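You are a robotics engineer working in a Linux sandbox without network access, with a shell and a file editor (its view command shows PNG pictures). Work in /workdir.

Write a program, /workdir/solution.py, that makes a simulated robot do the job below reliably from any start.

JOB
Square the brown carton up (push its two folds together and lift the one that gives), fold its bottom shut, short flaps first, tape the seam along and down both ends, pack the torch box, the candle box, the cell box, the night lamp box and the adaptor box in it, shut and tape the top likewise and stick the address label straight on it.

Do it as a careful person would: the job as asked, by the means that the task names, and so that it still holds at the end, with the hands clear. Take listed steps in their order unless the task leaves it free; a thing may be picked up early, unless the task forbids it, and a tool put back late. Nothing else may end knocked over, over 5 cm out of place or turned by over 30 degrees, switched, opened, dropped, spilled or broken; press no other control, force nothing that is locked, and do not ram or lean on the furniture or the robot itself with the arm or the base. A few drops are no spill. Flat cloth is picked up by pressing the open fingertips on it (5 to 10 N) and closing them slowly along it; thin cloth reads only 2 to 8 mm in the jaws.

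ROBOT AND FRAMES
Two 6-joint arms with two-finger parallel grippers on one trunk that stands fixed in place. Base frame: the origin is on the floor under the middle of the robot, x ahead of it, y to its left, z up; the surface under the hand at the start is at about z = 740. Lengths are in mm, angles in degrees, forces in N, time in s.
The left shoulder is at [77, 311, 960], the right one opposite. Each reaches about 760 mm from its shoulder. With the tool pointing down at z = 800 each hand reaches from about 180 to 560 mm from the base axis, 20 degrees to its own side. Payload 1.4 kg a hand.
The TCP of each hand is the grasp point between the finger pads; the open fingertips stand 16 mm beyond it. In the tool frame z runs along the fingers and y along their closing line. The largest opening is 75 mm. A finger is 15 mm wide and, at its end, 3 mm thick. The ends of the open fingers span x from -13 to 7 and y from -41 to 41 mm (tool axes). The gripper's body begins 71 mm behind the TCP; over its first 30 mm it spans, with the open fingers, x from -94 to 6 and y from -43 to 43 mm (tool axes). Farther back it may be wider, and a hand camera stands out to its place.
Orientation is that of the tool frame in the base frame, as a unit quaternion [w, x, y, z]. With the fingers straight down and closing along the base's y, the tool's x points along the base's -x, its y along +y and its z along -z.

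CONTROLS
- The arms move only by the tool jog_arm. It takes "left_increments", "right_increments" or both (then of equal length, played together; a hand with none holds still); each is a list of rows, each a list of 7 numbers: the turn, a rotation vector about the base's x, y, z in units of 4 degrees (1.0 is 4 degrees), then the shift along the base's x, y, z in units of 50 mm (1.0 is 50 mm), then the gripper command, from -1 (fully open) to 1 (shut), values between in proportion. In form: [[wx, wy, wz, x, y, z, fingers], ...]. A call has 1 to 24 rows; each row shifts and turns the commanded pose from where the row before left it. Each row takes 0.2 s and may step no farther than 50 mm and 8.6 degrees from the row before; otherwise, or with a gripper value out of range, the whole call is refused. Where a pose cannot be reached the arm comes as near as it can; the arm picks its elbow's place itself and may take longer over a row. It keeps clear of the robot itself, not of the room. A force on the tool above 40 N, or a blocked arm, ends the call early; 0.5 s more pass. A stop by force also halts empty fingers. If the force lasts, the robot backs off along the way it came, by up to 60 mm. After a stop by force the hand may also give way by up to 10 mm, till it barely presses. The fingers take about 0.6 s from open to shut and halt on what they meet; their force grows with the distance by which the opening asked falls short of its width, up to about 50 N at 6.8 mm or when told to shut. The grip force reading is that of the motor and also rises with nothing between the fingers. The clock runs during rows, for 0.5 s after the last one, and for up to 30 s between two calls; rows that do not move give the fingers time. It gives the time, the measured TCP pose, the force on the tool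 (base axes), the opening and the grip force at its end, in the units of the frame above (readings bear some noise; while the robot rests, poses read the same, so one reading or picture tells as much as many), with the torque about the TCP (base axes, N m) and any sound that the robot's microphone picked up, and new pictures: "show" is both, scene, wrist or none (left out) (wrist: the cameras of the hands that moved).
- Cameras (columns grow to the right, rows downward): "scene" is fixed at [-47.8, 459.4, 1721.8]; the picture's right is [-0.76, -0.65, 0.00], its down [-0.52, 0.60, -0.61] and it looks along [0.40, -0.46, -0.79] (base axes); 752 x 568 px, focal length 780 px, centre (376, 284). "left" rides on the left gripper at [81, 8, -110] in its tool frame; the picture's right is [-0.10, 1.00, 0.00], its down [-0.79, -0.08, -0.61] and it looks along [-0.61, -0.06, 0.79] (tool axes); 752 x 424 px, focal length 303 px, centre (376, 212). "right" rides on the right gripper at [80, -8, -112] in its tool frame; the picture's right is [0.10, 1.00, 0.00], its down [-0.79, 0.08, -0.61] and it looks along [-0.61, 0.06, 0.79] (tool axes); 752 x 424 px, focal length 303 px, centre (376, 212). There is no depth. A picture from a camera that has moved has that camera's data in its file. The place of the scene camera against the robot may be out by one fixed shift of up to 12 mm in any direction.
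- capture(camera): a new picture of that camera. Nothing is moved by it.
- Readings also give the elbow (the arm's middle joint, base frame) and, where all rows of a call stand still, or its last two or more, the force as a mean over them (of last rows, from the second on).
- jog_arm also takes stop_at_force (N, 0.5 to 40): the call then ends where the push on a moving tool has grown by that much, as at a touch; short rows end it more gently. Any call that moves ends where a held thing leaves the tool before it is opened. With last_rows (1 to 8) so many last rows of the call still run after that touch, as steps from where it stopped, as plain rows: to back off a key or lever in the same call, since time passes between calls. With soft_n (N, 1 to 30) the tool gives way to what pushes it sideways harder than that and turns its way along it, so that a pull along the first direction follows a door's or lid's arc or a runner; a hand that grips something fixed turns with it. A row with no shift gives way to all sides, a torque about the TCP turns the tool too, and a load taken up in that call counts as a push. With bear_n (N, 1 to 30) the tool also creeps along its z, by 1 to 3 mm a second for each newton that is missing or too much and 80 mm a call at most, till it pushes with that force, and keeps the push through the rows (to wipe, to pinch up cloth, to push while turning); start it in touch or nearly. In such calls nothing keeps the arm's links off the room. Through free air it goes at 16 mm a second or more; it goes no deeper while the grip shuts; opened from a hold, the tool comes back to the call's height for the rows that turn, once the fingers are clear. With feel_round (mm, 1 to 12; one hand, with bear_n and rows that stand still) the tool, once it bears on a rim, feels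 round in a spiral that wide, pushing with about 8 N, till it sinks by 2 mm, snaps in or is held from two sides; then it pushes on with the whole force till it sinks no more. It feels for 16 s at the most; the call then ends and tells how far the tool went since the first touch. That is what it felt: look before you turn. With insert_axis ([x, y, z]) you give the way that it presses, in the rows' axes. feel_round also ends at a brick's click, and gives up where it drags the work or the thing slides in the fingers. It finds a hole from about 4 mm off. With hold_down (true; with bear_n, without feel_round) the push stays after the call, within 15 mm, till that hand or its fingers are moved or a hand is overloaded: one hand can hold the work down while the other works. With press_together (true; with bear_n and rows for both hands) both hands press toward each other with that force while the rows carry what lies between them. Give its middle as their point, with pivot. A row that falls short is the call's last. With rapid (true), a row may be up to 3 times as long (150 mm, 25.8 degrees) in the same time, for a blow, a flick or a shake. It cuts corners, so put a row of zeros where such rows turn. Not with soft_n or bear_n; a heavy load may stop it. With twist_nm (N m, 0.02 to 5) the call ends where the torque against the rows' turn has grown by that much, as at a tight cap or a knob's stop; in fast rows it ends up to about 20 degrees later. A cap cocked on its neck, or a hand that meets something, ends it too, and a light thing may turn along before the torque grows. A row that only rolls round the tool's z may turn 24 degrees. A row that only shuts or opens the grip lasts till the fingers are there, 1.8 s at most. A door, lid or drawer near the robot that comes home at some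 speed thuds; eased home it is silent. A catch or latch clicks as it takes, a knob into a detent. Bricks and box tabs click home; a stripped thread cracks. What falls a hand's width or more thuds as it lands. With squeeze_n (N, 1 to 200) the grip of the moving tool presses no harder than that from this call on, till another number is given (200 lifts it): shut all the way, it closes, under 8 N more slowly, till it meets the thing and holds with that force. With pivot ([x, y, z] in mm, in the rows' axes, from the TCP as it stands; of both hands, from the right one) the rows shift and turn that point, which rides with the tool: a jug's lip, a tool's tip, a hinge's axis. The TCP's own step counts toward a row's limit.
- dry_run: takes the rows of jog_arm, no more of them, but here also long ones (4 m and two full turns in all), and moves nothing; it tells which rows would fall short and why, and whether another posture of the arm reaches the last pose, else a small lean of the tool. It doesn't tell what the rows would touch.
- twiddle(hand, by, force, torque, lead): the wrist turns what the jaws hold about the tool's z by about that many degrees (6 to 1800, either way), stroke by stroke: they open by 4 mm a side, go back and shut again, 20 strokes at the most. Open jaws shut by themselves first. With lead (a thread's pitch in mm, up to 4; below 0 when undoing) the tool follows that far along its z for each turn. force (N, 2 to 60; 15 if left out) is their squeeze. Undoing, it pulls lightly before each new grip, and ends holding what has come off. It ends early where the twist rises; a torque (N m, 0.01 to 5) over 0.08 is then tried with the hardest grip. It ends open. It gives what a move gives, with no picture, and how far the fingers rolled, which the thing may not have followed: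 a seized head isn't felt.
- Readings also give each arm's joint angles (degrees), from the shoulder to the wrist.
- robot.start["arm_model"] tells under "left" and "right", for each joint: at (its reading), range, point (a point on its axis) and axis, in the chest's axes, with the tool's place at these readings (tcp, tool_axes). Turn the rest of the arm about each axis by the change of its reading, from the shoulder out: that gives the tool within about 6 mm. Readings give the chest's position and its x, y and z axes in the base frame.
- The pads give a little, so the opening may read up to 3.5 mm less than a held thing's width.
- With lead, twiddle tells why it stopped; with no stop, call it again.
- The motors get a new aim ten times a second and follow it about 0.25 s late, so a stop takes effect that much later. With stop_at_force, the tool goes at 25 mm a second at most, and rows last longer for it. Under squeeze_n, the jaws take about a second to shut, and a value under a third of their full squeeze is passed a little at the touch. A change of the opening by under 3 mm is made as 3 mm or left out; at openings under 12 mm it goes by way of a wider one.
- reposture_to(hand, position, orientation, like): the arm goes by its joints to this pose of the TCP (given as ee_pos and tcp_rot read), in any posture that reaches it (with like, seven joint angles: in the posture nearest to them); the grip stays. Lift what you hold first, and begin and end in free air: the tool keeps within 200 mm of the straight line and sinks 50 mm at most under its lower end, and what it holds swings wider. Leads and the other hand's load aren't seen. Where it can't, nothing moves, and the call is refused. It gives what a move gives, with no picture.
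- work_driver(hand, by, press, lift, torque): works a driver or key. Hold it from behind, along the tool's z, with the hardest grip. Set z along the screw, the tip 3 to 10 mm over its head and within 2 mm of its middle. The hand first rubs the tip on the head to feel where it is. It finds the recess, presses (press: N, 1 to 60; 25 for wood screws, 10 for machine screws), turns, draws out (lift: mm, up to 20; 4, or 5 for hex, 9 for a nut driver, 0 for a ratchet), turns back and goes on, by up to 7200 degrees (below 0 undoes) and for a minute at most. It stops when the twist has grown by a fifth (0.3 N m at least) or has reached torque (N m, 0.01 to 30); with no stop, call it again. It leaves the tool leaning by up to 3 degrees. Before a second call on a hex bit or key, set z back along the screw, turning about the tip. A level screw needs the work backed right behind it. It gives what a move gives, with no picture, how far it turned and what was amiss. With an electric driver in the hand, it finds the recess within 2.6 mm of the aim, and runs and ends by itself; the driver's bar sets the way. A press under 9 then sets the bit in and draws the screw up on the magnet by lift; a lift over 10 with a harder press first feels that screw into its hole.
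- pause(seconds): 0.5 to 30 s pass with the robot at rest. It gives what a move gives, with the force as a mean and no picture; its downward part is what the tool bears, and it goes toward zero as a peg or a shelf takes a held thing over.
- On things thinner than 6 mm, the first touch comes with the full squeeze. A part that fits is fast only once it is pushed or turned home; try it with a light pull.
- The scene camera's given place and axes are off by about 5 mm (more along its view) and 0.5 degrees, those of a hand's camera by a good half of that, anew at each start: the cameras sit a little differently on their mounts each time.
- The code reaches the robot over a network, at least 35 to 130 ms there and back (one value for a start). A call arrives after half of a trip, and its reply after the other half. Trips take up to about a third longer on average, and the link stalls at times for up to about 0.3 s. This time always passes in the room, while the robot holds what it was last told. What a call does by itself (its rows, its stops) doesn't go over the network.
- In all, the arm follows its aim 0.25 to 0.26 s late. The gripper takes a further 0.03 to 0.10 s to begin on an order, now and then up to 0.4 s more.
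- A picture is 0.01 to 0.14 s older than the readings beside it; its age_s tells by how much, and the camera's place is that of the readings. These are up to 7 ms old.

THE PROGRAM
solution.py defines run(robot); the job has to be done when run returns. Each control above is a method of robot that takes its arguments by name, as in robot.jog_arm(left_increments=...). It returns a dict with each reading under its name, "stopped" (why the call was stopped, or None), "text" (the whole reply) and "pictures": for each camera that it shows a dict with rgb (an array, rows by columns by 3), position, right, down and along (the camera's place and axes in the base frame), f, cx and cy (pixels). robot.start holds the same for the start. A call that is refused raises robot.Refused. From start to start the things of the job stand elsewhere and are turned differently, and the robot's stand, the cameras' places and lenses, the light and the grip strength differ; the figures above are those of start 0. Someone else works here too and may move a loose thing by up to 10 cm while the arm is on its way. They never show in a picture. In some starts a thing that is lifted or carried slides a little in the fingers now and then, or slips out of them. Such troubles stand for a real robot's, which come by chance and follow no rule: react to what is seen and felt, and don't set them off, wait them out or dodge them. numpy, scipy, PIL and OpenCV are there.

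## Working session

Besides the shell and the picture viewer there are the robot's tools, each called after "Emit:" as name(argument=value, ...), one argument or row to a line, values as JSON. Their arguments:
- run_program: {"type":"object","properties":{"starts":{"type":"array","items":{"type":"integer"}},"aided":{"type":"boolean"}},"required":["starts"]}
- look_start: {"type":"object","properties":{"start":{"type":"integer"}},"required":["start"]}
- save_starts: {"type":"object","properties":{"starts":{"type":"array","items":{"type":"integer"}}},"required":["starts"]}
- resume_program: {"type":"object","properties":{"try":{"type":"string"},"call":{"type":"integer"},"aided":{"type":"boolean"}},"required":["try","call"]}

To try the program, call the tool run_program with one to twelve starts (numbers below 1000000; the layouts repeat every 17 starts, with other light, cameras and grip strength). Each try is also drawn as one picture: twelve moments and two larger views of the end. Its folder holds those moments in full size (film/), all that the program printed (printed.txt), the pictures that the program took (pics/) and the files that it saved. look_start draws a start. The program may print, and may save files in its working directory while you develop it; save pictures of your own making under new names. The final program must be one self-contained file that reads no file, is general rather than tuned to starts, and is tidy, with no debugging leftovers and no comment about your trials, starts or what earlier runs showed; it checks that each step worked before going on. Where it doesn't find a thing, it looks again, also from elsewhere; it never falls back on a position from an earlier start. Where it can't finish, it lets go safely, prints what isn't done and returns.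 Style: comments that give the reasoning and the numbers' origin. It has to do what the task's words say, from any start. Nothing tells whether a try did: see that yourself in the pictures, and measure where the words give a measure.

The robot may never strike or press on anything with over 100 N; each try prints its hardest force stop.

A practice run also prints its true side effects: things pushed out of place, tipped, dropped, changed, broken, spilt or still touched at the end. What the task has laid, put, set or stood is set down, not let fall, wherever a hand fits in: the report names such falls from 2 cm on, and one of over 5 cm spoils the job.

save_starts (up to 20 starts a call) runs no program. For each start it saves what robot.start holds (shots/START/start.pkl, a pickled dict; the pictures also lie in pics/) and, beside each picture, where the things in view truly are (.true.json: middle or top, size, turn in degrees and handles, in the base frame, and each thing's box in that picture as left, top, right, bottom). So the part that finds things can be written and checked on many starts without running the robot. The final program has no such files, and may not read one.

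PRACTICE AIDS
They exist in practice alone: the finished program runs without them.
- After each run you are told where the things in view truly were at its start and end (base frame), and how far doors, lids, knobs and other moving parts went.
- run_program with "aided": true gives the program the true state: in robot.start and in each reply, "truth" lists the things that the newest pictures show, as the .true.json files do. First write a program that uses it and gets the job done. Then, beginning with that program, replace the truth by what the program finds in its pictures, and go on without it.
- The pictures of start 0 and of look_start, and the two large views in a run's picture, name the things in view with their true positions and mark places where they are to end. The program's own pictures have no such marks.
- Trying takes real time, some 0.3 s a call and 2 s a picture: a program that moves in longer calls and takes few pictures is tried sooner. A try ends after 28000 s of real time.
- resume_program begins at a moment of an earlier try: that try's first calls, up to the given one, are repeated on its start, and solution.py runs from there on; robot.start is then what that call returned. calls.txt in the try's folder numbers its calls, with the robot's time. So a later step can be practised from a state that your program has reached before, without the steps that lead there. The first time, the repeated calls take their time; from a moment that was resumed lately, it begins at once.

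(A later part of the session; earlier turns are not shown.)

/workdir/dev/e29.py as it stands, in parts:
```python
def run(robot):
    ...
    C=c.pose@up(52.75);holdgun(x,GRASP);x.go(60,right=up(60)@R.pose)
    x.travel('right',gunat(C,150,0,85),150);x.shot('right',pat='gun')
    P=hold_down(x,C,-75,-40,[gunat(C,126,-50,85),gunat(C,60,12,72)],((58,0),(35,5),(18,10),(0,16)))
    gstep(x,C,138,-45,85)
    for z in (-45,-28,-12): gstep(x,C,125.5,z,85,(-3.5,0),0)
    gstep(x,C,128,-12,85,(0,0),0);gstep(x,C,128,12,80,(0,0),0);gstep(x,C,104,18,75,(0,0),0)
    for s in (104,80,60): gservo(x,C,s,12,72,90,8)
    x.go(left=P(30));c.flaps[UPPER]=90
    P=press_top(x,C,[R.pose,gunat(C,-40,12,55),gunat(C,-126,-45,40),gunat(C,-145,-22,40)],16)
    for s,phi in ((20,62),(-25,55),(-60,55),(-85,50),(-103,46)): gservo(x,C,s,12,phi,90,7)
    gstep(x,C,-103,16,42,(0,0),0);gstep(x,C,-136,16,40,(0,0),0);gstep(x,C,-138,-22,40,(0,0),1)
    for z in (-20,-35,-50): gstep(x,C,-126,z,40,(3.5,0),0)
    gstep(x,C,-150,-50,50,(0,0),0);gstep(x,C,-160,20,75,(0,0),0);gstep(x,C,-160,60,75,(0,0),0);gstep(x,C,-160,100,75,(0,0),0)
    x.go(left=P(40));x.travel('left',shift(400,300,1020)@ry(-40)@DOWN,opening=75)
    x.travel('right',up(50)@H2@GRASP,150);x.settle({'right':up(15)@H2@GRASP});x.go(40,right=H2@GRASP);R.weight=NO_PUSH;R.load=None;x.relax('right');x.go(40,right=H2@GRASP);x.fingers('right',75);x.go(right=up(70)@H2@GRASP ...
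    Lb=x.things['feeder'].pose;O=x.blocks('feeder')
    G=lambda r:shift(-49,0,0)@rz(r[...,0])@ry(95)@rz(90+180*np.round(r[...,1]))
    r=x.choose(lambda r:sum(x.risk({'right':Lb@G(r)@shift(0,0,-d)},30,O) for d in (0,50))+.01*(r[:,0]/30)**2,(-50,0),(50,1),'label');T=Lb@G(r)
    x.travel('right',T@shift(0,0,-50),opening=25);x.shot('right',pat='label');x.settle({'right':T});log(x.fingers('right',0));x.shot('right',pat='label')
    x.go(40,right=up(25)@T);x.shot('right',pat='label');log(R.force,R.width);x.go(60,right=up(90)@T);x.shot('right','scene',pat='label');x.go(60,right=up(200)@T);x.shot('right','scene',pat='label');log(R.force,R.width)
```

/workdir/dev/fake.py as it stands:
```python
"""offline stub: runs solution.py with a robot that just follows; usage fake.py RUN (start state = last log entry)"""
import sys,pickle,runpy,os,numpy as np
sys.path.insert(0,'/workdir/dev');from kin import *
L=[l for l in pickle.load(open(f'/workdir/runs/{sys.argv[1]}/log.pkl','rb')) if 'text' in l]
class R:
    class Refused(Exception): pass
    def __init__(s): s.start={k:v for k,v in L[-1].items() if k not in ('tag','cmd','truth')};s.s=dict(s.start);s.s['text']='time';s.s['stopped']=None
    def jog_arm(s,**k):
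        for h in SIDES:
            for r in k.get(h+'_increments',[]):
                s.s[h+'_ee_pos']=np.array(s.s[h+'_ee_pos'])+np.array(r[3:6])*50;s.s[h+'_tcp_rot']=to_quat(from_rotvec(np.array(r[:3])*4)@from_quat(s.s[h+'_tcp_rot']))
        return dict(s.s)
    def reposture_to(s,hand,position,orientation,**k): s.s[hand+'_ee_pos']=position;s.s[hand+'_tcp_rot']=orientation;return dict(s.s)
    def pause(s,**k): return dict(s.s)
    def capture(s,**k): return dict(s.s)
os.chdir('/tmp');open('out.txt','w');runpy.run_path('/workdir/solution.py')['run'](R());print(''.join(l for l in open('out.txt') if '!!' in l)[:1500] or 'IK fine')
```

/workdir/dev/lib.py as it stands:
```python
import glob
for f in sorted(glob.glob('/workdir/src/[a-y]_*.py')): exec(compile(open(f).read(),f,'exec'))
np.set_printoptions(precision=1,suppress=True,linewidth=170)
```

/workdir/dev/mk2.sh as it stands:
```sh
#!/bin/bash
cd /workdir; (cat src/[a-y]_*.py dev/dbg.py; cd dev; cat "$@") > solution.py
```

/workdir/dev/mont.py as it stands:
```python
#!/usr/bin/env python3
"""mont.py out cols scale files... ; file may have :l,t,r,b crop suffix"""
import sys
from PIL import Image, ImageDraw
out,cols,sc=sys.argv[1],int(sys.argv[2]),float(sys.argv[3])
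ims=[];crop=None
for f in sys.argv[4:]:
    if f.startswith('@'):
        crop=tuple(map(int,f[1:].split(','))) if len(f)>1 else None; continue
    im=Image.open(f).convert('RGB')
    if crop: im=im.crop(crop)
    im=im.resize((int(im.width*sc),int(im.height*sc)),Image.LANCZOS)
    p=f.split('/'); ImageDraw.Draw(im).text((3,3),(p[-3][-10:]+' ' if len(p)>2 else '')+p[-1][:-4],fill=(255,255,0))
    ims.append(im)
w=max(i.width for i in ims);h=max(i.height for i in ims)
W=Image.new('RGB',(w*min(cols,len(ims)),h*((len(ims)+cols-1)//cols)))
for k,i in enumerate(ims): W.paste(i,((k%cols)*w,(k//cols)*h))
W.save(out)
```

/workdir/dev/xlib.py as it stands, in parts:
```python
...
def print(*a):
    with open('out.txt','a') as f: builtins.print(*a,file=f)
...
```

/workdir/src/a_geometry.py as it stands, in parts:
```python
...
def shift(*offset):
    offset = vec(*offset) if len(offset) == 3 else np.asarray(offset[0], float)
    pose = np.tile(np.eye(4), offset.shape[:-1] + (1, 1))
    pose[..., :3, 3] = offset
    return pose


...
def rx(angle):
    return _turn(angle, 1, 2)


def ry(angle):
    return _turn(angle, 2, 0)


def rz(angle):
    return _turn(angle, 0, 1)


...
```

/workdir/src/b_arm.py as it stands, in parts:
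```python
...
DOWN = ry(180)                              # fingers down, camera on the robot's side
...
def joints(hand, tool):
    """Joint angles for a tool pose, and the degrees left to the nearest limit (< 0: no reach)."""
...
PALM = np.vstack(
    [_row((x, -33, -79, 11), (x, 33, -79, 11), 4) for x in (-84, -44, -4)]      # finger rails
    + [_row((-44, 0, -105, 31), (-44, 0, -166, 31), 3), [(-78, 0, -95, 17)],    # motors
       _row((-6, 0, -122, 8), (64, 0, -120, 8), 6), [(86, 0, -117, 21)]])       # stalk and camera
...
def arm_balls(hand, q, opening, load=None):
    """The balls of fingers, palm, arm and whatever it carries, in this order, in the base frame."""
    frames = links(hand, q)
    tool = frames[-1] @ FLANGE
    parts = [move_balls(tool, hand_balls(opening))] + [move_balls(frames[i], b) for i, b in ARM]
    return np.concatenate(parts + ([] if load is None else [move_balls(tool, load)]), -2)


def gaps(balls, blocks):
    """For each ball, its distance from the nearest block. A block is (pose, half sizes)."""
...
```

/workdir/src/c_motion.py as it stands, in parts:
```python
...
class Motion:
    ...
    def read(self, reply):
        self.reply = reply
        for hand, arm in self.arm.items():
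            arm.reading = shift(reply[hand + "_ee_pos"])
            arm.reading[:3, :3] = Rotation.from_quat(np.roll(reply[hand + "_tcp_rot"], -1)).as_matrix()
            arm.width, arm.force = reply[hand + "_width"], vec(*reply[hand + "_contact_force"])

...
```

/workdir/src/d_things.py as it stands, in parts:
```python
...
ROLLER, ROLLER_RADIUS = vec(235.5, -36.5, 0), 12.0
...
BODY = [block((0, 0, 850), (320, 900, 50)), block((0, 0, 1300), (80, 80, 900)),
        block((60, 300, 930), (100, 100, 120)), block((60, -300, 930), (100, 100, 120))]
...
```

```bash
cd /workdir; cat > /tmp/q.py <<'E'
exec(open('dev/lib.py').read())
GRASP=shift(45,0,-2)@DOWN@rz(180)
def gunat(C,s,z,phi,b=0,G=GRASP): return C@shift(s,b,z)@ry(phi)@rx(90)@shift(-ROLLER)@G
for ctr in [(414,-22),(450,-22),(450,30),(480,0),(414,40),(450,-70)]:
  for az in (-10,-24,-40):
    o=[]
    for top in (845.25,918.75):
      C=shift(*ctr,top)@rz(az)
      for s,z,phi in [(126,-50,85),(-126,-50,40),(-138,-22,40),(-126,-50,46)]:
        q,m=joints('right',gunat(C,s,z,phi));b=arm_balls('right',q,22)
        g=gaps(b[64:],BODY);g[len(PALM):len(PALM)+4]=100
        o.append(f"{m:4.0f}/{g.min():4.0f}")
      o.append('|')
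    print(ctr,az,*o)
E
python /tmp/q.py
```

```text
(414, -22) -10   19/ 100  -11/   8   -9/   9  -10/   7 |   19/ 100   -3/  21    2/   9    1/  40 |
(414, -22) -24   32/ 100    2/  14    7/   2    5/  33 |   32/ 100   11/  14   15/   2   12/  34 |
(414, -22) -40   30/ 100   13/   9   21/   2   16/  22 |   44/ 100   31/   9   35/   2   30/  22 |
(450, -22) -10   18/ 100   -8/  13   -7/  15   -6/  15 |   18/ 100   -1/  40    4/  45    3/  53 |
(450, -22) -24   31/ 100    3/  38    8/  37    7/  55 |   31/ 100   12/  49   16/  37   13/  68 |
(450, -22) -40   33/ 100   14/  36   21/  28   16/  49 |   47/ 100   32/  36   36/  29   31/  49 |
(450, 30) -10   24/ 100    1/  38    3/  45    4/  55 |   24/ 100    8/  57   12/  45   11/  76 |
(450, 30) -24   37/ 100    9/  38   17/  34   13/  55 |   37/ 100   23/  43   27/  34   24/  58 |
(450, 30) -40   34/ 100   20/  29   27/  23   22/  40 |   50/ 100   36/  30   42/  23   38/  40 |
(480, 0) -10   20/ 100   -1/  42   -0/  41    2/  48 |   20/ 100    6/  61    9/  75    9/  75 |
(480, 0) -24   33/ 100    6/  51   15/  66   11/  71 |   33/ 100   18/  75   22/  66   20/  89 |
(480, 0) -40   37/ 100   17/  53   24/  46   20/  65 |   49/ 100   34/  53   41/  46   37/  65 |
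(414, 40) -10   26/ 100    1/  21    4/   9    3/  40 |   26/ 100    8/  21   12/   9   10/  40 |
(414, 40) -24   37/ 100    9/  11   18/   0   13/  29 |   40/ 100   24/  11   28/   0   24/  29 |
(414, 40) -40   31/ 100   21/   6   27/  -1   23/  16 |   47/ 100   36/   6   43/  -1   39/  16 |
(450, -70) -10   13/ 100  -18/ -29  -15/ -23  -14/ -27 |   13/ 100   -6/  22   -1/  50   -2/  37 |
(450, -70) -24   25/ 100   -4/  38   -2/  43   -3/  33 |   25/ 100    3/  58    8/  52    5/  64 |
(450, -70) -40   33/ 100    8/  46   17/  39   12/  64 |   40/ 100   21/  49   25/  39   21/  64 |
```

```bash
cd /workdir; sed -i 's/gunat(C,-126,-45,40),gunat(C,-145,-22,40)/gunat(C,-126,-45,46),gunat(C,-140,-22,46)/; s/gstep(x,C,-103,16,42,(0,0),0);gstep(x,C,-136,16,40,(0,0),0);gstep(x,C,-138,-22,40,(0,0),1)/gstep(x,C,-103,16,46,(0,0),0);gstep(x,C,-136,16,46,(0,0),0);gstep(x,C,-138,-22,46,(0,0),1)/; s/gstep(x,C,-126,z,40,(3.5,0),0)/gstep(x,C,-126,z,46,(3.5,0),0)/; s/gstep(x,C,-150,-50,50,/gstep(x,C,-150,-45,56,/' dev/e29.py; dev/mk2.sh t0.py t1.py e29.py; timeout 250 python dev/fake.py 034_start5; grep -E 'plan|why' /tmp/out.txt
```

```text
IK fine
  plan fold [  43.5   39.6  -12.7   -4.4 -107.     0.    38.6   29.    -0.2   -0.7   93.4   -0.4] risk 0.00
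  plan fold [ 36.6  11.9   9.6  19.4 151.    9.8  25.   17.6  40.   24.4 103.3 -16.3] risk 0.44
     why | | | | | | | joint6 | | | | | |
  plan move the arm [ 2.  -8.5  3.   8.4 -6.7  1.5] risk 0.02
  plan move the arm [ -0.7 -10.3  -2.   -2.4  -8.6   6.2] risk 0.02
  plan move the arm [-3.  -0.9 -9.9  0.8  5.9 -8. ] risk 0.04
  plan move the arm [ -0.6  -6.1 -11.3  -2.1   3.4 -14. ] risk 0.03
  plan hold [-75.  -17.9  27. ] risk 0.01
  plan press [ 80.   43.8  22.6 -27.4] risk 0.90
     why | | | | | | joint2 | | joint4
  plan move the arm [ -9.3 -12.8  10.   15.5   2.  -11.8] risk 0.06
  plan move the arm [-5.6 -7.4 -2.4 -3.2 -3.4  4.3] risk 0.02
  plan label [50.   0.3] risk 0.59
     why | palm8 arm10 | arm15
  plan move the arm [ -5.9 -11.1   1.8  -1.4  -3.9  -2. ] risk 0.03
```

Emit:
resume_program(
  try="034_start5",
  call=334,
  aided=true,
)

```text
start 5: the program ran to its end; ended at 727 s after 117 calls; force stops 0; side effects: parcel label is still touched; picture: runs/035_start5/film.png
truly, at the start (base frame, mm): brown carton middle [410.0, 35.0, 742.0], turned -90.0 degrees; torch box middle [402.0, 399.0, 759.0], turned -8.0 degrees; brown carton inside top [365.0, 35.0, 818.0], turned -90.0 degrees; candle box middle [284.0, 288.0, 755.0], turned 93.0 degrees; cell box middle [648.0, 256.0, 752.0], turned -21.0 degrees; night lamp box middle [490.0, 240.0, 760.0], turned -4.0 degrees; adaptor box middle [606.0, 55.0, 760.0], turned -100.0 degrees; address label middle [630.0, -210.0, 815.0], turned -90.0 degrees; brown carton back bottom flap middle [321.0, -115.0, 751.0], turned to 0.0 degrees (shut 90.0, open 0.0); brown carton front bottom flap middle [321.0, 35.0, 742.0], turned to 0.0 degrees (shut 90.0, open 0.0);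 brown carton left bottom flap middle [325.0, 70.0, 748.0], turned to 0.0 degrees (shut 90.0, open 0.0); brown carton back wall middle [410.0, -115.0, 751.0], turned to 178.0 degrees (shut 90.0, open 0.0); brown carton left wall middle [410.0, 70.0, 748.0], turned to 2.0 degrees (shut 90.0, open 0.0); brown carton back top flap middle [499.0, -115.0, 751.0], turned to 0.0 degrees (shut 90.0, open 0.0); brown carton front top flap middle [499.0, 35.0, 742.0], turned to 0.0 degrees (shut 90.0, open 0.0); brown carton left top flap middle [495.0, 70.0, 748.0], turned to 0.0 degrees (shut 90.0, open 0.0)
truly, at the end (base frame, mm): brown carton middle [334.0, 66.0, 792.0], turned -18.0 degrees; torch box middle [329.0, -72.0, 766.0], turned -18.0 degrees; candle box middle [337.0, -30.0, 762.0], turned 163.0 degrees; cell box middle [627.0, 257.0, 752.0], turned -21.0 degrees; night lamp box middle [307.0, -26.0, 800.0], turned -32.0 degrees; adaptor box middle [627.0, 46.0, 760.0], turned -104.0 degrees; address label middle [625.0, -210.0, 1003.0], turned -90.0 degrees; label feeder middle [656.0, -210.0, 777.0], turned -90.0 degrees; brown carton front top flap middle [334.0, 67.0, 881.0], turned to -1.5 degrees (shut 90.0, open 0.0); brown carton right top flap middle [388.0, -33.0, 858.0], turned to 60.0 degrees (shut 90.0, open 0.0); brown carton right wall middle [419.0, -42.0, 792.0], turned to 88.0 degrees (shut 90.0, open 0.0); red tape gun middle [369.0, -348.0, 769.0], turned 59.0 degrees; brown carton back top flap middle [292.0, -83.0, 881.0], turned to -1.3 degrees (shut 90.0, open 0.0); leaking battery middle [375.0, 530.0, 771.0], turned -90.0 degrees; brown carton left top flap middle [240.0, 16.0, 853.0], turned to 68.3 degrees (shut 90.0, open 0.0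); scrap tray middle [525.0, 515.0, 755.0], turned -93.0 degrees
truly, parts that move: brown carton back bottom flap turns from 90 (shut) to 0 (open) degrees: 0 at the start, 0 to 90.3 on the way, 90.1 at the end; brown carton front bottom flap turns from 90 (shut) to 0 (open) degrees: 0 at the start, 0 to 90.1 on the way, 90 at the end; brown carton left bottom flap turns from 90 (shut) to 0 (open) degrees: 0 at the start, 0 to 90.1 on the way, 89.9 at the end; brown carton back wall turns from 90 (shut) to 0 (open) degrees: 178 at the start, 92 to 178 on the way, 92 at the end; brown carton left wall turns from 90 (shut) to 0 (open) degrees: 2 at the start, 2 to 88 on the way, 88 at the end; brown carton back top flap turns from 90 (shut) to 0 (open) degrees: 0 at the start, -1.3 to 1.9 on the way, -1.3 at the end; brown carton front top flap turns from 90 (shut) to 0 (open) degrees: 0 at the start, -5.1 to 9.9 on the way, -1.5 at the end; brown carton left top flap turns from 90 (shut) to 0 (open) degrees: 0 at the start, -0.1 to 143 on the way, 68.3 at the end
```

```bash
cd /workdir; grep -v 'plan move' runs/035_start5/out.txt | head -60; ls runs/035_start5/pics | grep png
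```

```text
  plan fold [  43.5   39.6  -12.7   -4.4 -107.     0.    38.6   29.    -0.2   -0.7   93.4   -0.4] risk 0.00
  plan fold [ 36.6  11.9   9.6  19.4 151.    9.8  25.   17.6  40.   24.4 103.3 -16.3] risk 0.44
     why | | | | | | | joint6 | | | | | |
6 l [-0.8 -1.3 -3.6] 3.7 r [-7.6 -3.7 -3.1] 2.0
20 l [  7.6  -2.1 -17.6] 6.0 r [ 6.9 -3.8 -8. ] 4.1
40 l [  5.6  -2.  -24. ] 7.7 r [10.3 -3.7 -8.9] 7.2
60 l [ -2.8  -4.3 -24.9] 6.9 r [-3.2 -3.8 -3.1] 6.2
80 l [ -7.5  -4.9 -23.6] 4.6 r [-4.7 -2.8 -1.6] 4.8
96 l [ -7.8  -3.  -16.5] 2.3 r [-0.9 -2.6 -1.4] 4.5
   T brown carton:[440, 50, 792] yaw -24.0 tilt 90 bbf=90.2 btf=-0.6 ftf=0.9 ltf=104.1 lw=88.0 rtf=99.5 rw=88.0
112 l [-2.   0.3 -6.6] 2.0
128 l [3.8 2.1 0.2] 3.1
140 l [ 0.5  1.6 -1.5] 3.3
149 l [ 0.4  2.  -1.8] 3.4
   T brown carton:[440, 50, 792] yaw -24.0 tilt 90 bbf=90.2 btf=-0.6 ltf=141.8 lw=88.0 rbf=89.9 rtf=99.5 rw=88.0
   T brown carton:[440, 50, 792] yaw -24.0 tilt 90 bbf=90.2 btf=-0.6 ftf=0.9 ltf=85.0 lw=88.0 rbf=89.8 rtf=99.6 rw=88.0
4 l [-2.6  2.5 -1.3] 3.2
12 l [ 4.2  2.3 -5.4] 4.5
25 l [ 1.8  5.8 -9.2] 5.0
38 l [  3.2   6.1 -13.7] 6.0
48 l [  3.4   6.7 -19. ] 7.0
   T brown carton:[401, 34, 792] yaw -11.0 tilt 90 bbf=90.1 btf=-0.6 fbf=90.0 ftf=9.9 ltf=85.1 rbf=89.7 rtf=99.9 rw=88.0
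   T brown carton:[395, 9, 792] yaw -8.0 tilt 90 btf=-0.6 fbf=90.0 ftf=2.7 ltf=85.0 lw=88.0 rbf=89.7 rtf=59.2 rw=88.0
4 r [-7.1  0.5  0.6] 2.0
12 r [-0.9 -0.3 -6.2] 2.0
25 r [-1.9 -0.9 -7.7] 2.0
38 r [-2.9 -1.8 -5.6] 2.0
48 r [-4.  -1.  -2.2] 2.0
   T brown carton:[395, 9, 792] yaw -8.0 tilt 90 btf=-0.6 fbf=90.0 ftf=2.7 ltf=85.0 lw=88.0 rbf=89.7 rtf=59.2 rw=88.0
60 l [-12.5   7.4  -7.4] 3.2 r [-3.4 -0.6 -1.5] 2.0
72 l [-5.5  5.9 -6.6] 2.0 r [-5.1 -1.8 -4.6] 2.0
82 l [-1.   3.7 -7.6] 2.0 r [-6.1  0.1 -4.2] 2.0
89 l [-1.   3.1 -8.1] 2.0 r [-7.4 -1.2 -4.6] 2.0
   T brown carton:[396, 3, 792] yaw -9.0 tilt 90 btf=-0.6 fbf=90.0 ftf=1.5 ltf=84.9 lw=88.0 rbf=89.7 rtf=59.2 rw=88.0
  >> 55 heard: thud
21.8
   T red tape gun:[580, -99, 1000] yaw -11.0 tilt 91
  plan hold [-75.  -17.9  27. ] risk 0.01
hold 35 [-90.7   5.8  17.1] [-0.3  2.1  0.1]
hold 18 [-102.5   11.1   -5.1] [ 1.3 -1.2  3.5]
hold 0 [-103.2   11.    -9.9] [ 1.3  2.4 17.1]
65 (138, -45, 85) roller [136.3  -1.6 -45.9] phi 86 ax [-0.1  0.4] F [-0.   0.1 -2.2] 21.8
66 (126, -45, 85) roller [114.8   0.4 -50.9] phi 86 ax [1.  0.3] F [ 7.6  2.3 -6.3] 21.8
67 (126, -28, 85) roller [115.3  -0.3 -35.5] phi 86 ax [1.  0.3] F [ 0.6 -0.7 -5.6] 21.8
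68 (126, -12, 85) roller [115.2   0.7 -20.5] phi 86 ax [1.  0.3] F [ 1.7  0.1 -6.3] 21.8
69 (128, -12, 85) roller [127.5  -0.2 -18.1] phi 85 ax [-0.3  0.2] F [-1.8  0.1 -5.1] 21.8
70 (128, 12, 80) roller [131.8   3.6  10.4] phi 79 ax [-0.2 -0.6] F [ 2.9  1.9 -4.7] 21.8
71 (104, 18, 75) roller [105.2   2.   14.9] phi 75 ax [-0.2 -0.2] F [ 2.9  0.9 -6.5] 21.8
72 (104, 12, 72) roller [100.3  -0.9   0.3] phi 73 ax [-0.   0.7] F [4.2 1.3 2.5] 21.8
73 (80, 12, 72) roller [61.4 -4.6 -6.4] phi 75 ax [0.8 1.7] F [-0.1 -0.1  4. ] 21.8
74 (60, 12, 72) roller [45.8 -8.6 -9. ] phi 75 ax [0.6 2.2] F [0.2 0.6 1.3] 21.8
  plan press [10.8 46.9 23.2  0.2] risk 0.90
     why | | | | | | joint2 | | joint4
79 (20, 12, 62) roller [ 22.4 -30.4 -25.3] phi 64 ax [-3.5  5.5] F [ 3.6  2.8 -2.5] 21.8
80 (-25, 12, 55) roller [-16.  -33.7 -23.7] phi 56 ax [-3.8  6.3] F [ 2.9  2.4 -3.7] 21.8
81 (-60, 12, 55) roller [-53.4 -31.7 -23.3] phi 56 ax [-3.1  6.2] F [ 3.2  2.5 -0.9] 21.8
82 (-85, 12, 50) roller [-84.4 -32.5 -22.6] phi 51 ax [-2.2  6.1] F [ 2.2 -0.   0.9] 21.8
83 (-103, 12, 46) roller [-100.5  -29.8  -22.2] phi 47 ax [-2.2  6.2] F [ 2.6 -1.2  0.2] 21.8
84 (-103, 16, 46) roller [-100.    -6.    10.2] phi 46 ax [-0.3  0.5] F [ 0.3 -1.6 -6.1] 21.8
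85 (-136, 16, 46) roller [-129.4   -6.6   11.2] phi 45 ax [-1.1  0.5] F [ 1.7 -1.9 -4.3] 21.8
395_scene.png
411_right.png
416_left.png
420_left.png
429_right.png
433_scene.png
439_scene.png
446_scene.png
455_right.png
501_scene.png
503_right.png
507_right.png
509_right.png
511_right.png
512_scene.png
514_right.png
515_scene.png
```

```bash
cd /workdir/runs/035_start5/pics; python ../../../dev/mont.py /tmp/m.png 2 1 411_right.png 416_left.png 420_left.png 429_right.png 433_scene.png; python ../../../dev/mont.py /tmp/m2.png 2 1 503_right.png 507_right.png 509_right.png 511_right.png 514_right.png 515_scene.png; tail -22 ../out.txt
```

```text
85 (-136, 16, 46) roller [-129.4   -6.6   11.2] phi 45 ax [-1.1  0.5] F [ 1.7 -1.9 -4.3] 21.8
86 (-138, -22, 46) roller [-132.9    5.1   -8.7] phi 45 ax [-1.  -2.4] F [-0.8 -1.4  2.7] 21.8
87 (-126, -20, 46) roller [-101.8  -14.4  -19.8] phi 43 ax [-3.4  1.3] F [-0.3  1.9 -7.7] 21.8
88 (-126, -35, 46) roller [-97.6  -5.1 -16.8] phi 42 ax [-4.2 -1.8] F [-3.6 -0.4  2.3] 21.8
89 (-126, -50, 46) roller [-93.7   4.1 -12. ] phi 41 ax [-4.4 -4.8] F [-2.9 -4.5  9. ] 21.8
90 (-150, -45, 56) roller [-127.4   10.6  -18.8] phi 53 ax [-2.4 -4.1] F [ 4.   0.8 -1.2] 21.8
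91 (-160, 20, 75) roller [-168.3   -8.7    7.4] phi 77 ax [0.5 2. ] F [-0.4  0.5 -8.2] 21.8
92 (-160, 60, 75) roller [-164.6   -7.2   48.8] phi 76 ax [0.  1.8] F [ 0.8  1.8 -6. ] 21.8
93 (-160, 100, 75) roller [-165.9   -6.7   89.1] phi 76 ax [0.4 1.6] F [ 1.4 -2.  -8. ] 21.8
  plan move the arm [-6.4 -8.6 -2.7 -0.  -1.4  4.9] risk 0.02
   T brown carton:[334, 66, 792] yaw -18.0 tilt 90 btf=-1.3 ftf=-1.5 ltf=68.3 rtf=60.0 rw=88.0
  plan label [50.   0.3] risk 0.59
     why | palm8 arm10 | arm15
  plan move the arm [-2.7 -2.6 -1.1 -1.1 -8.3  7.8] risk 0.04
   T address label:[630, -210, 815] yaw -90.0 tilt 0 label feeder:[656, -210, 777] yaw -90.0 tilt 0
0.3
   T address label:[630, -210, 820] yaw -90.0 tilt 6 label feeder:[656, -210, 777] yaw -90.0 tilt 0
   T address label:[628, -210, 830] yaw -90.0 tilt 17 label feeder:[656, -210, 777] yaw -90.0 tilt 0
[ 2.9  0.7 -2.1] 0.3
   T address label:[627, -211, 893] yaw -90.0 tilt 20 label feeder:[656, -210, 777] yaw -90.0 tilt 0
   T address label:[625, -210, 1003] yaw -90.0 tilt 20 label feeder:[656, -210, 777] yaw -90.0 tilt 0
[-1.1 -0.3  0.1] 0.3
```

View /tmp/m.png

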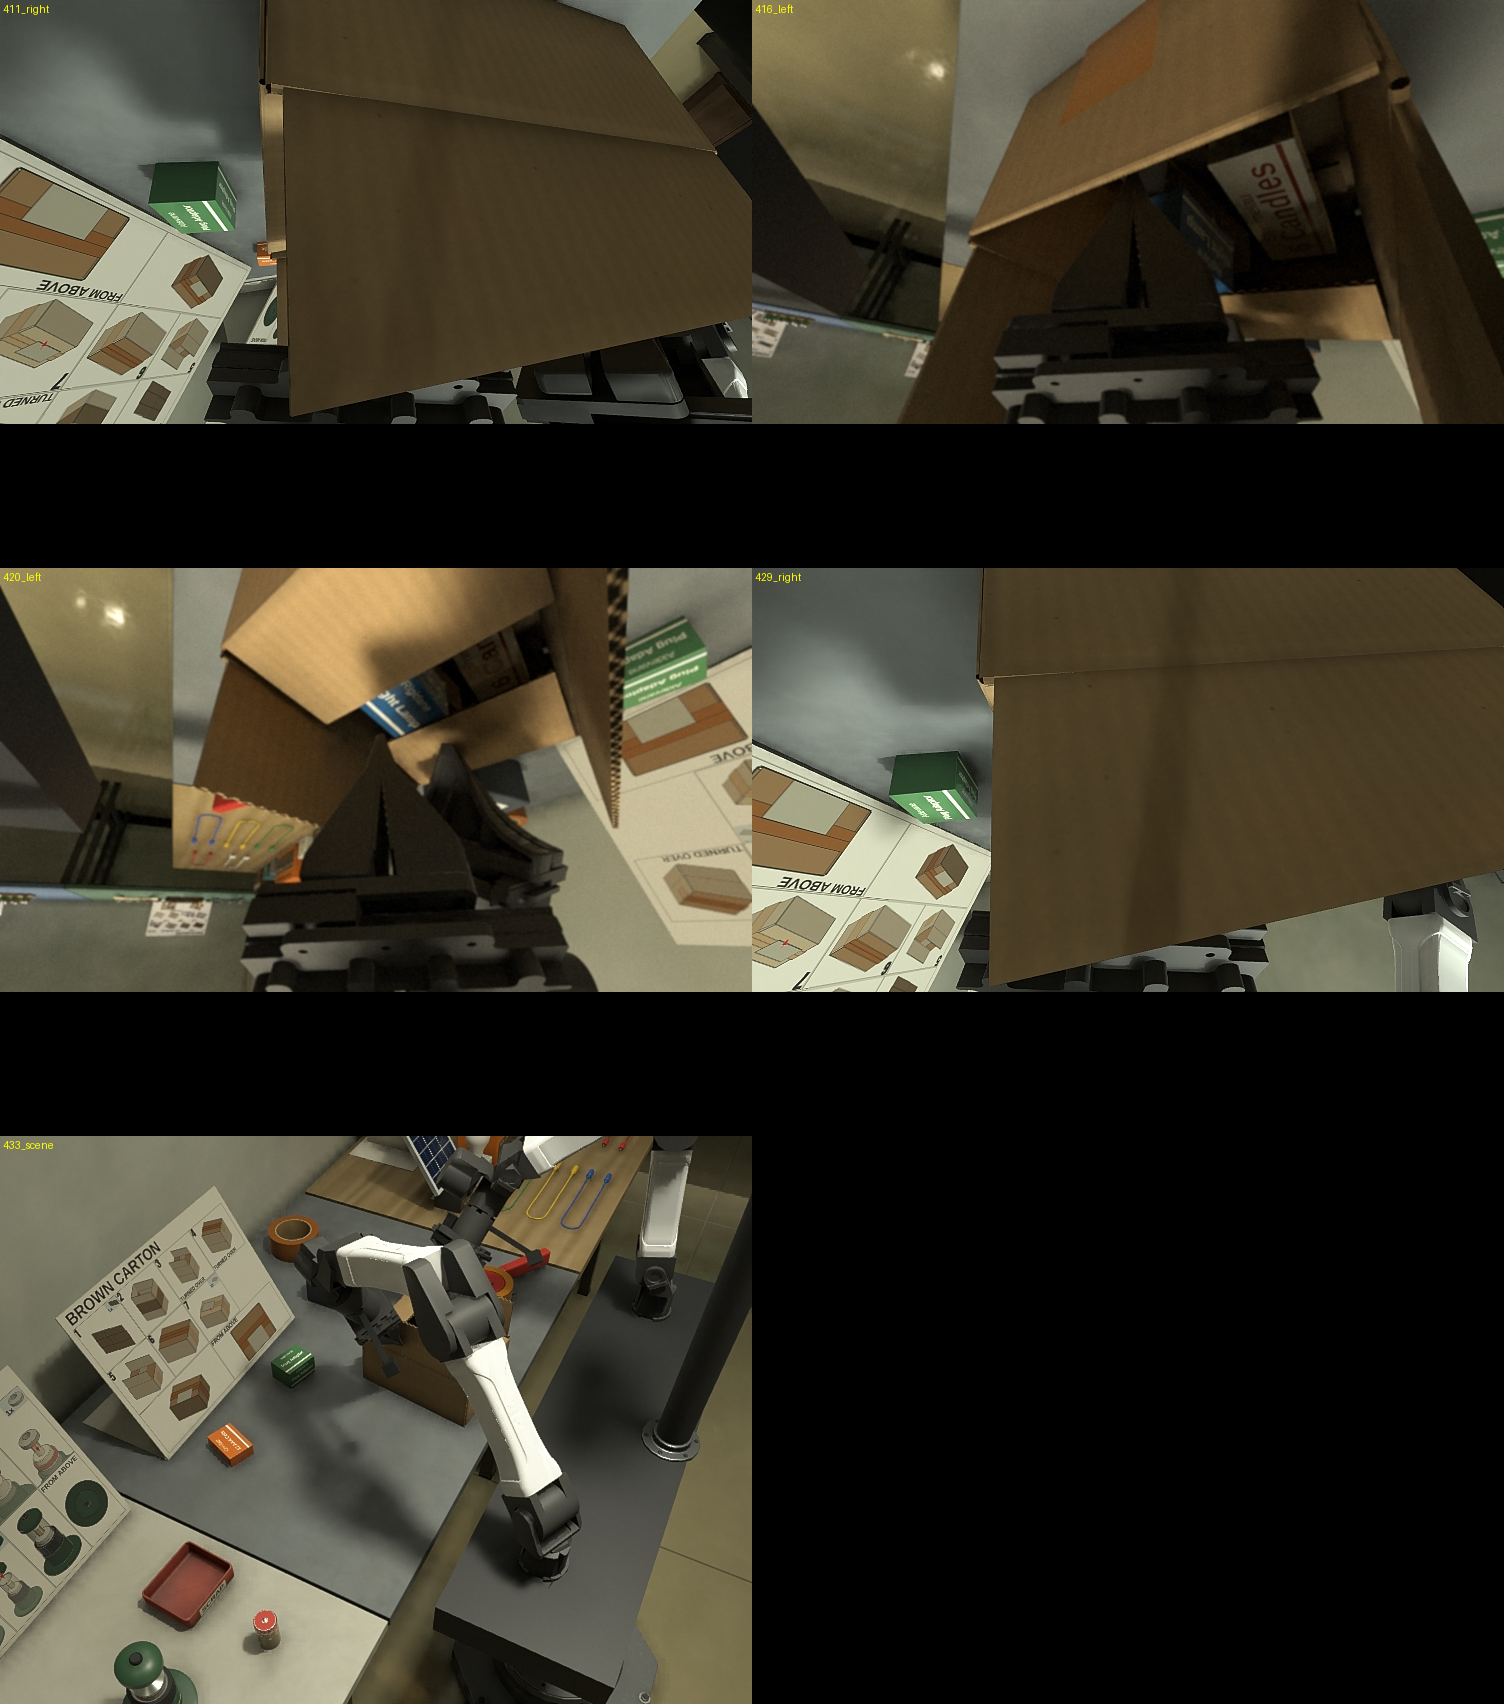

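View /tmp/m2.png

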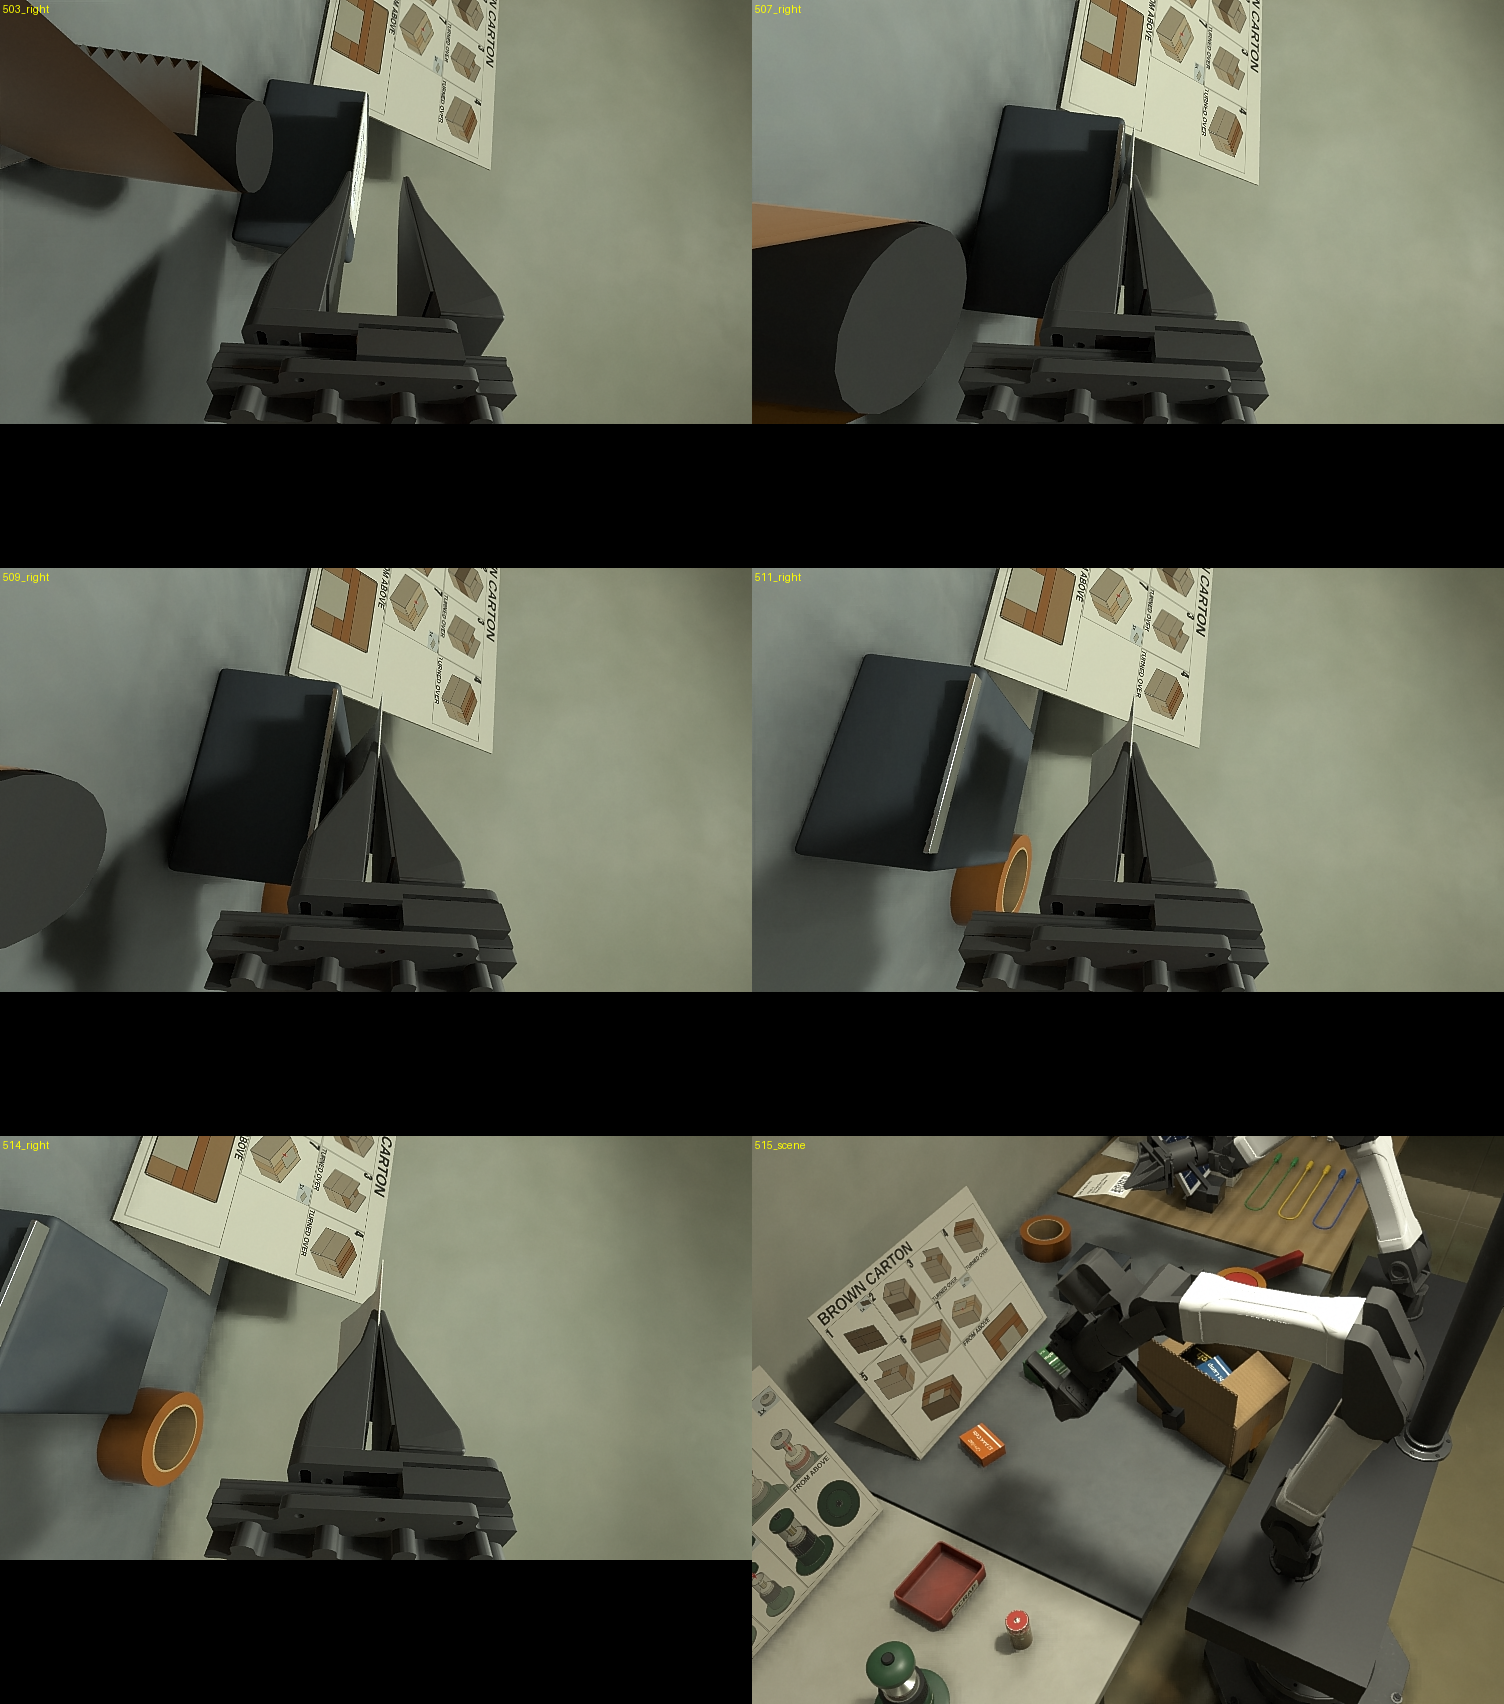

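```bash
cd /workdir; grep -v 'plan move' runs/034_start5/out.txt | cut -c1-260 | sed -n '16,70p'; echo; grep -v 'plan move' runs/026_start5/out.txt | head -16 | cut -c1-200
```

```text
     why | | palm-3 | | palm4 | | | | | | |
  plan stage [ -0.1  30.9 358.4 336.3 -66.7] risk 0.00
cell box width 48.0 48.0
[ 6.5  0.6 -2.9] [0.02, -0.02, 0.0]
[358.4 336.3 752. ] -66.7
   T cell box:[360, 337, 752] yaw -67.0 tilt 0
  plan pack cell box [ 17.2   4.2  10.3 -32.9  24.3] risk 0.37
     why | | palm7 | | | | | | | | |
cell box width 48.0 48.0
[ 0.5 -0.5 -3.1] [0.03, -0.03, 0.02]
   T cell box:[418, 11, 787] yaw -24.0 tilt 3
[422.   10.4 790.5]
   T adaptor box:[606, 55, 760] yaw -100.0 tilt 0 brown carton:[443, 49, 792] yaw -24.0 tilt 90 bbf=90.3 btf=0.7 fbf=90.1 ftf=0.9 lw=88.0 rtf=1.0 rw=88.0 candle box:[457, -7, 762] yaw 156.0 tilt 3 cell box:[418, 11, 787] yaw -24.0 tilt 3 night lamp box:[490, 2
  plan pack night lamp box [-1.1  3.  10.   9.3 20.2] risk 0.18
night lamp box width 49.3 49.3
[ 0.2  0.3 -2.2] [0.01, -0.03, -0.01]
   T night lamp box:[405, -53, 804] yaw -23.0 tilt 3
[409.5 -51.9 806.5]
   T adaptor box:[606, 55, 760] yaw -100.0 tilt 0 brown carton:[443, 49, 792] yaw -24.0 tilt 90 bbf=90.3 btf=0.7 ftf=0.9 lw=88.0 rbf=90.0 rtf=1.0 rw=88.0 candle box:[457, -7, 762] yaw 156.0 tilt 3 cell box:[418, 11, 787] yaw -24.0 tilt 3 night lamp box:[405, -
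  plan pack adaptor box [ 3.  40.   9.2  5.9 28.2] risk 2400.38
     why | joint-23 | finger-3 | joint1 | | joint0 | palm8 | joint-1 | | joint-2 | |
  plan stage [  6.4  29.6 449.5 228.  -73.5] risk 0.03
adaptor box width 65.0 65.0
[ 2.6 -1.1 -1.1] [-0.05, -0.01, -0.06]
[449.5 228.  760. ] -73.5
   T adaptor box:[456, 229, 760] yaw -73.0 tilt 0
  plan pack adaptor box [ 11.9  39.9   7.5 -40.   19.7] risk 0.80
     why | | finger1 | joint1 | finger5 | joint3 | palm7 | | palm9 | | |
adaptor box width 49.1 49.1
[ 0.2 -1.5 -1.6] [0.02, -0.08, 0.0]
   T adaptor box:[490, -24, 799] yaw -24.0 tilt 3
[489.6 -19.7 798.5]
   T adaptor box:[490, -24, 799] yaw -24.0 tilt 3 brown carton:[443, 49, 792] yaw -24.0 tilt 90 btf=0.7 fbf=90.1 ftf=0.6 lw=88.0 rbf=89.9 rtf=1.5 rw=88.0 candle box:[456, -7, 762] yaw 157.0 tilt 3 cell box:[418, 11, 787] yaw -24.0 tilt 3 night lamp box:[405, -
  plan peek [76.8 20. ] risk 0.00
   T adaptor box:[490, -24, 799] yaw -24.0 tilt 3 candle box:[456, -7, 762] yaw 157.0 tilt 3 cell box:[418, 11, 787] yaw -24.0 tilt 3 night lamp box:[405, -54, 804] yaw -23.0 tilt 3 torch box:[433, -70, 766] yaw -17.0 tilt 3
   T brown carton:[443, 49, 792] yaw -24.0 tilt 90 bbf=90.3 btf=0.7 ftf=0.6 lw=88.0 rtf=1.5 rw=88.0

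  plan fold [ 20.7 -31.1 -84.6  39.   -5.1 101.1] risk 0.00
4 l [-5.1  3.5 -5.3] 2.5 r [-1.2  2.1 -1.8] 3.7
12 l [ 2.5  3.2 -6.5] 3.2 r [ 3.1  3.5 -6.7] 4.6
25 l [11.   3.4 -9. ] 6.5 r [  7.7   2.6 -12.8] 6.9
40 l [ 1.4  3.8 -7.3] 7.0 r [  3.7   1.6 -14.8] 8.0
55 l [-3.9  3.6 -5.4] 5.8 r [ -1.6   0.8 -11. ] 7.5
70 l [-2.   3.5 -5. ] 5.2 r [ -3.8  -0.3 -10. ] 6.4
82 l [-1.4  3.5 -4.4] 4.8 r [-2.6 -1.  -8.8] 5.6
89 l [-2.5  3.3 -4.8] 4.0 r [-2.5 -1.4 -8.7] 4.9
   T brown carton:[444, 23, 866] yaw 155.0 tilt 90 bbf=85.7 btf=-0.7 fbf=90.1 lbf=89.8 lw=88.4 rbf=94.6 rw=88.4
   T brown carton:[444, 22, 866] yaw 155.0 tilt 90 bbf=50.1 fbf=52.8 ftf=1.6 lbf=88.6 lw=88.1 rbf=94.6 rw=88.1
21.8
  plan park [ 339.8 -451.2   60.2] risk 0.00
[ 339.7 -450.2  770.1] 60.3
   T red tape gun:[372, -351, 769] yaw 59.0 tilt 0
21.8
```

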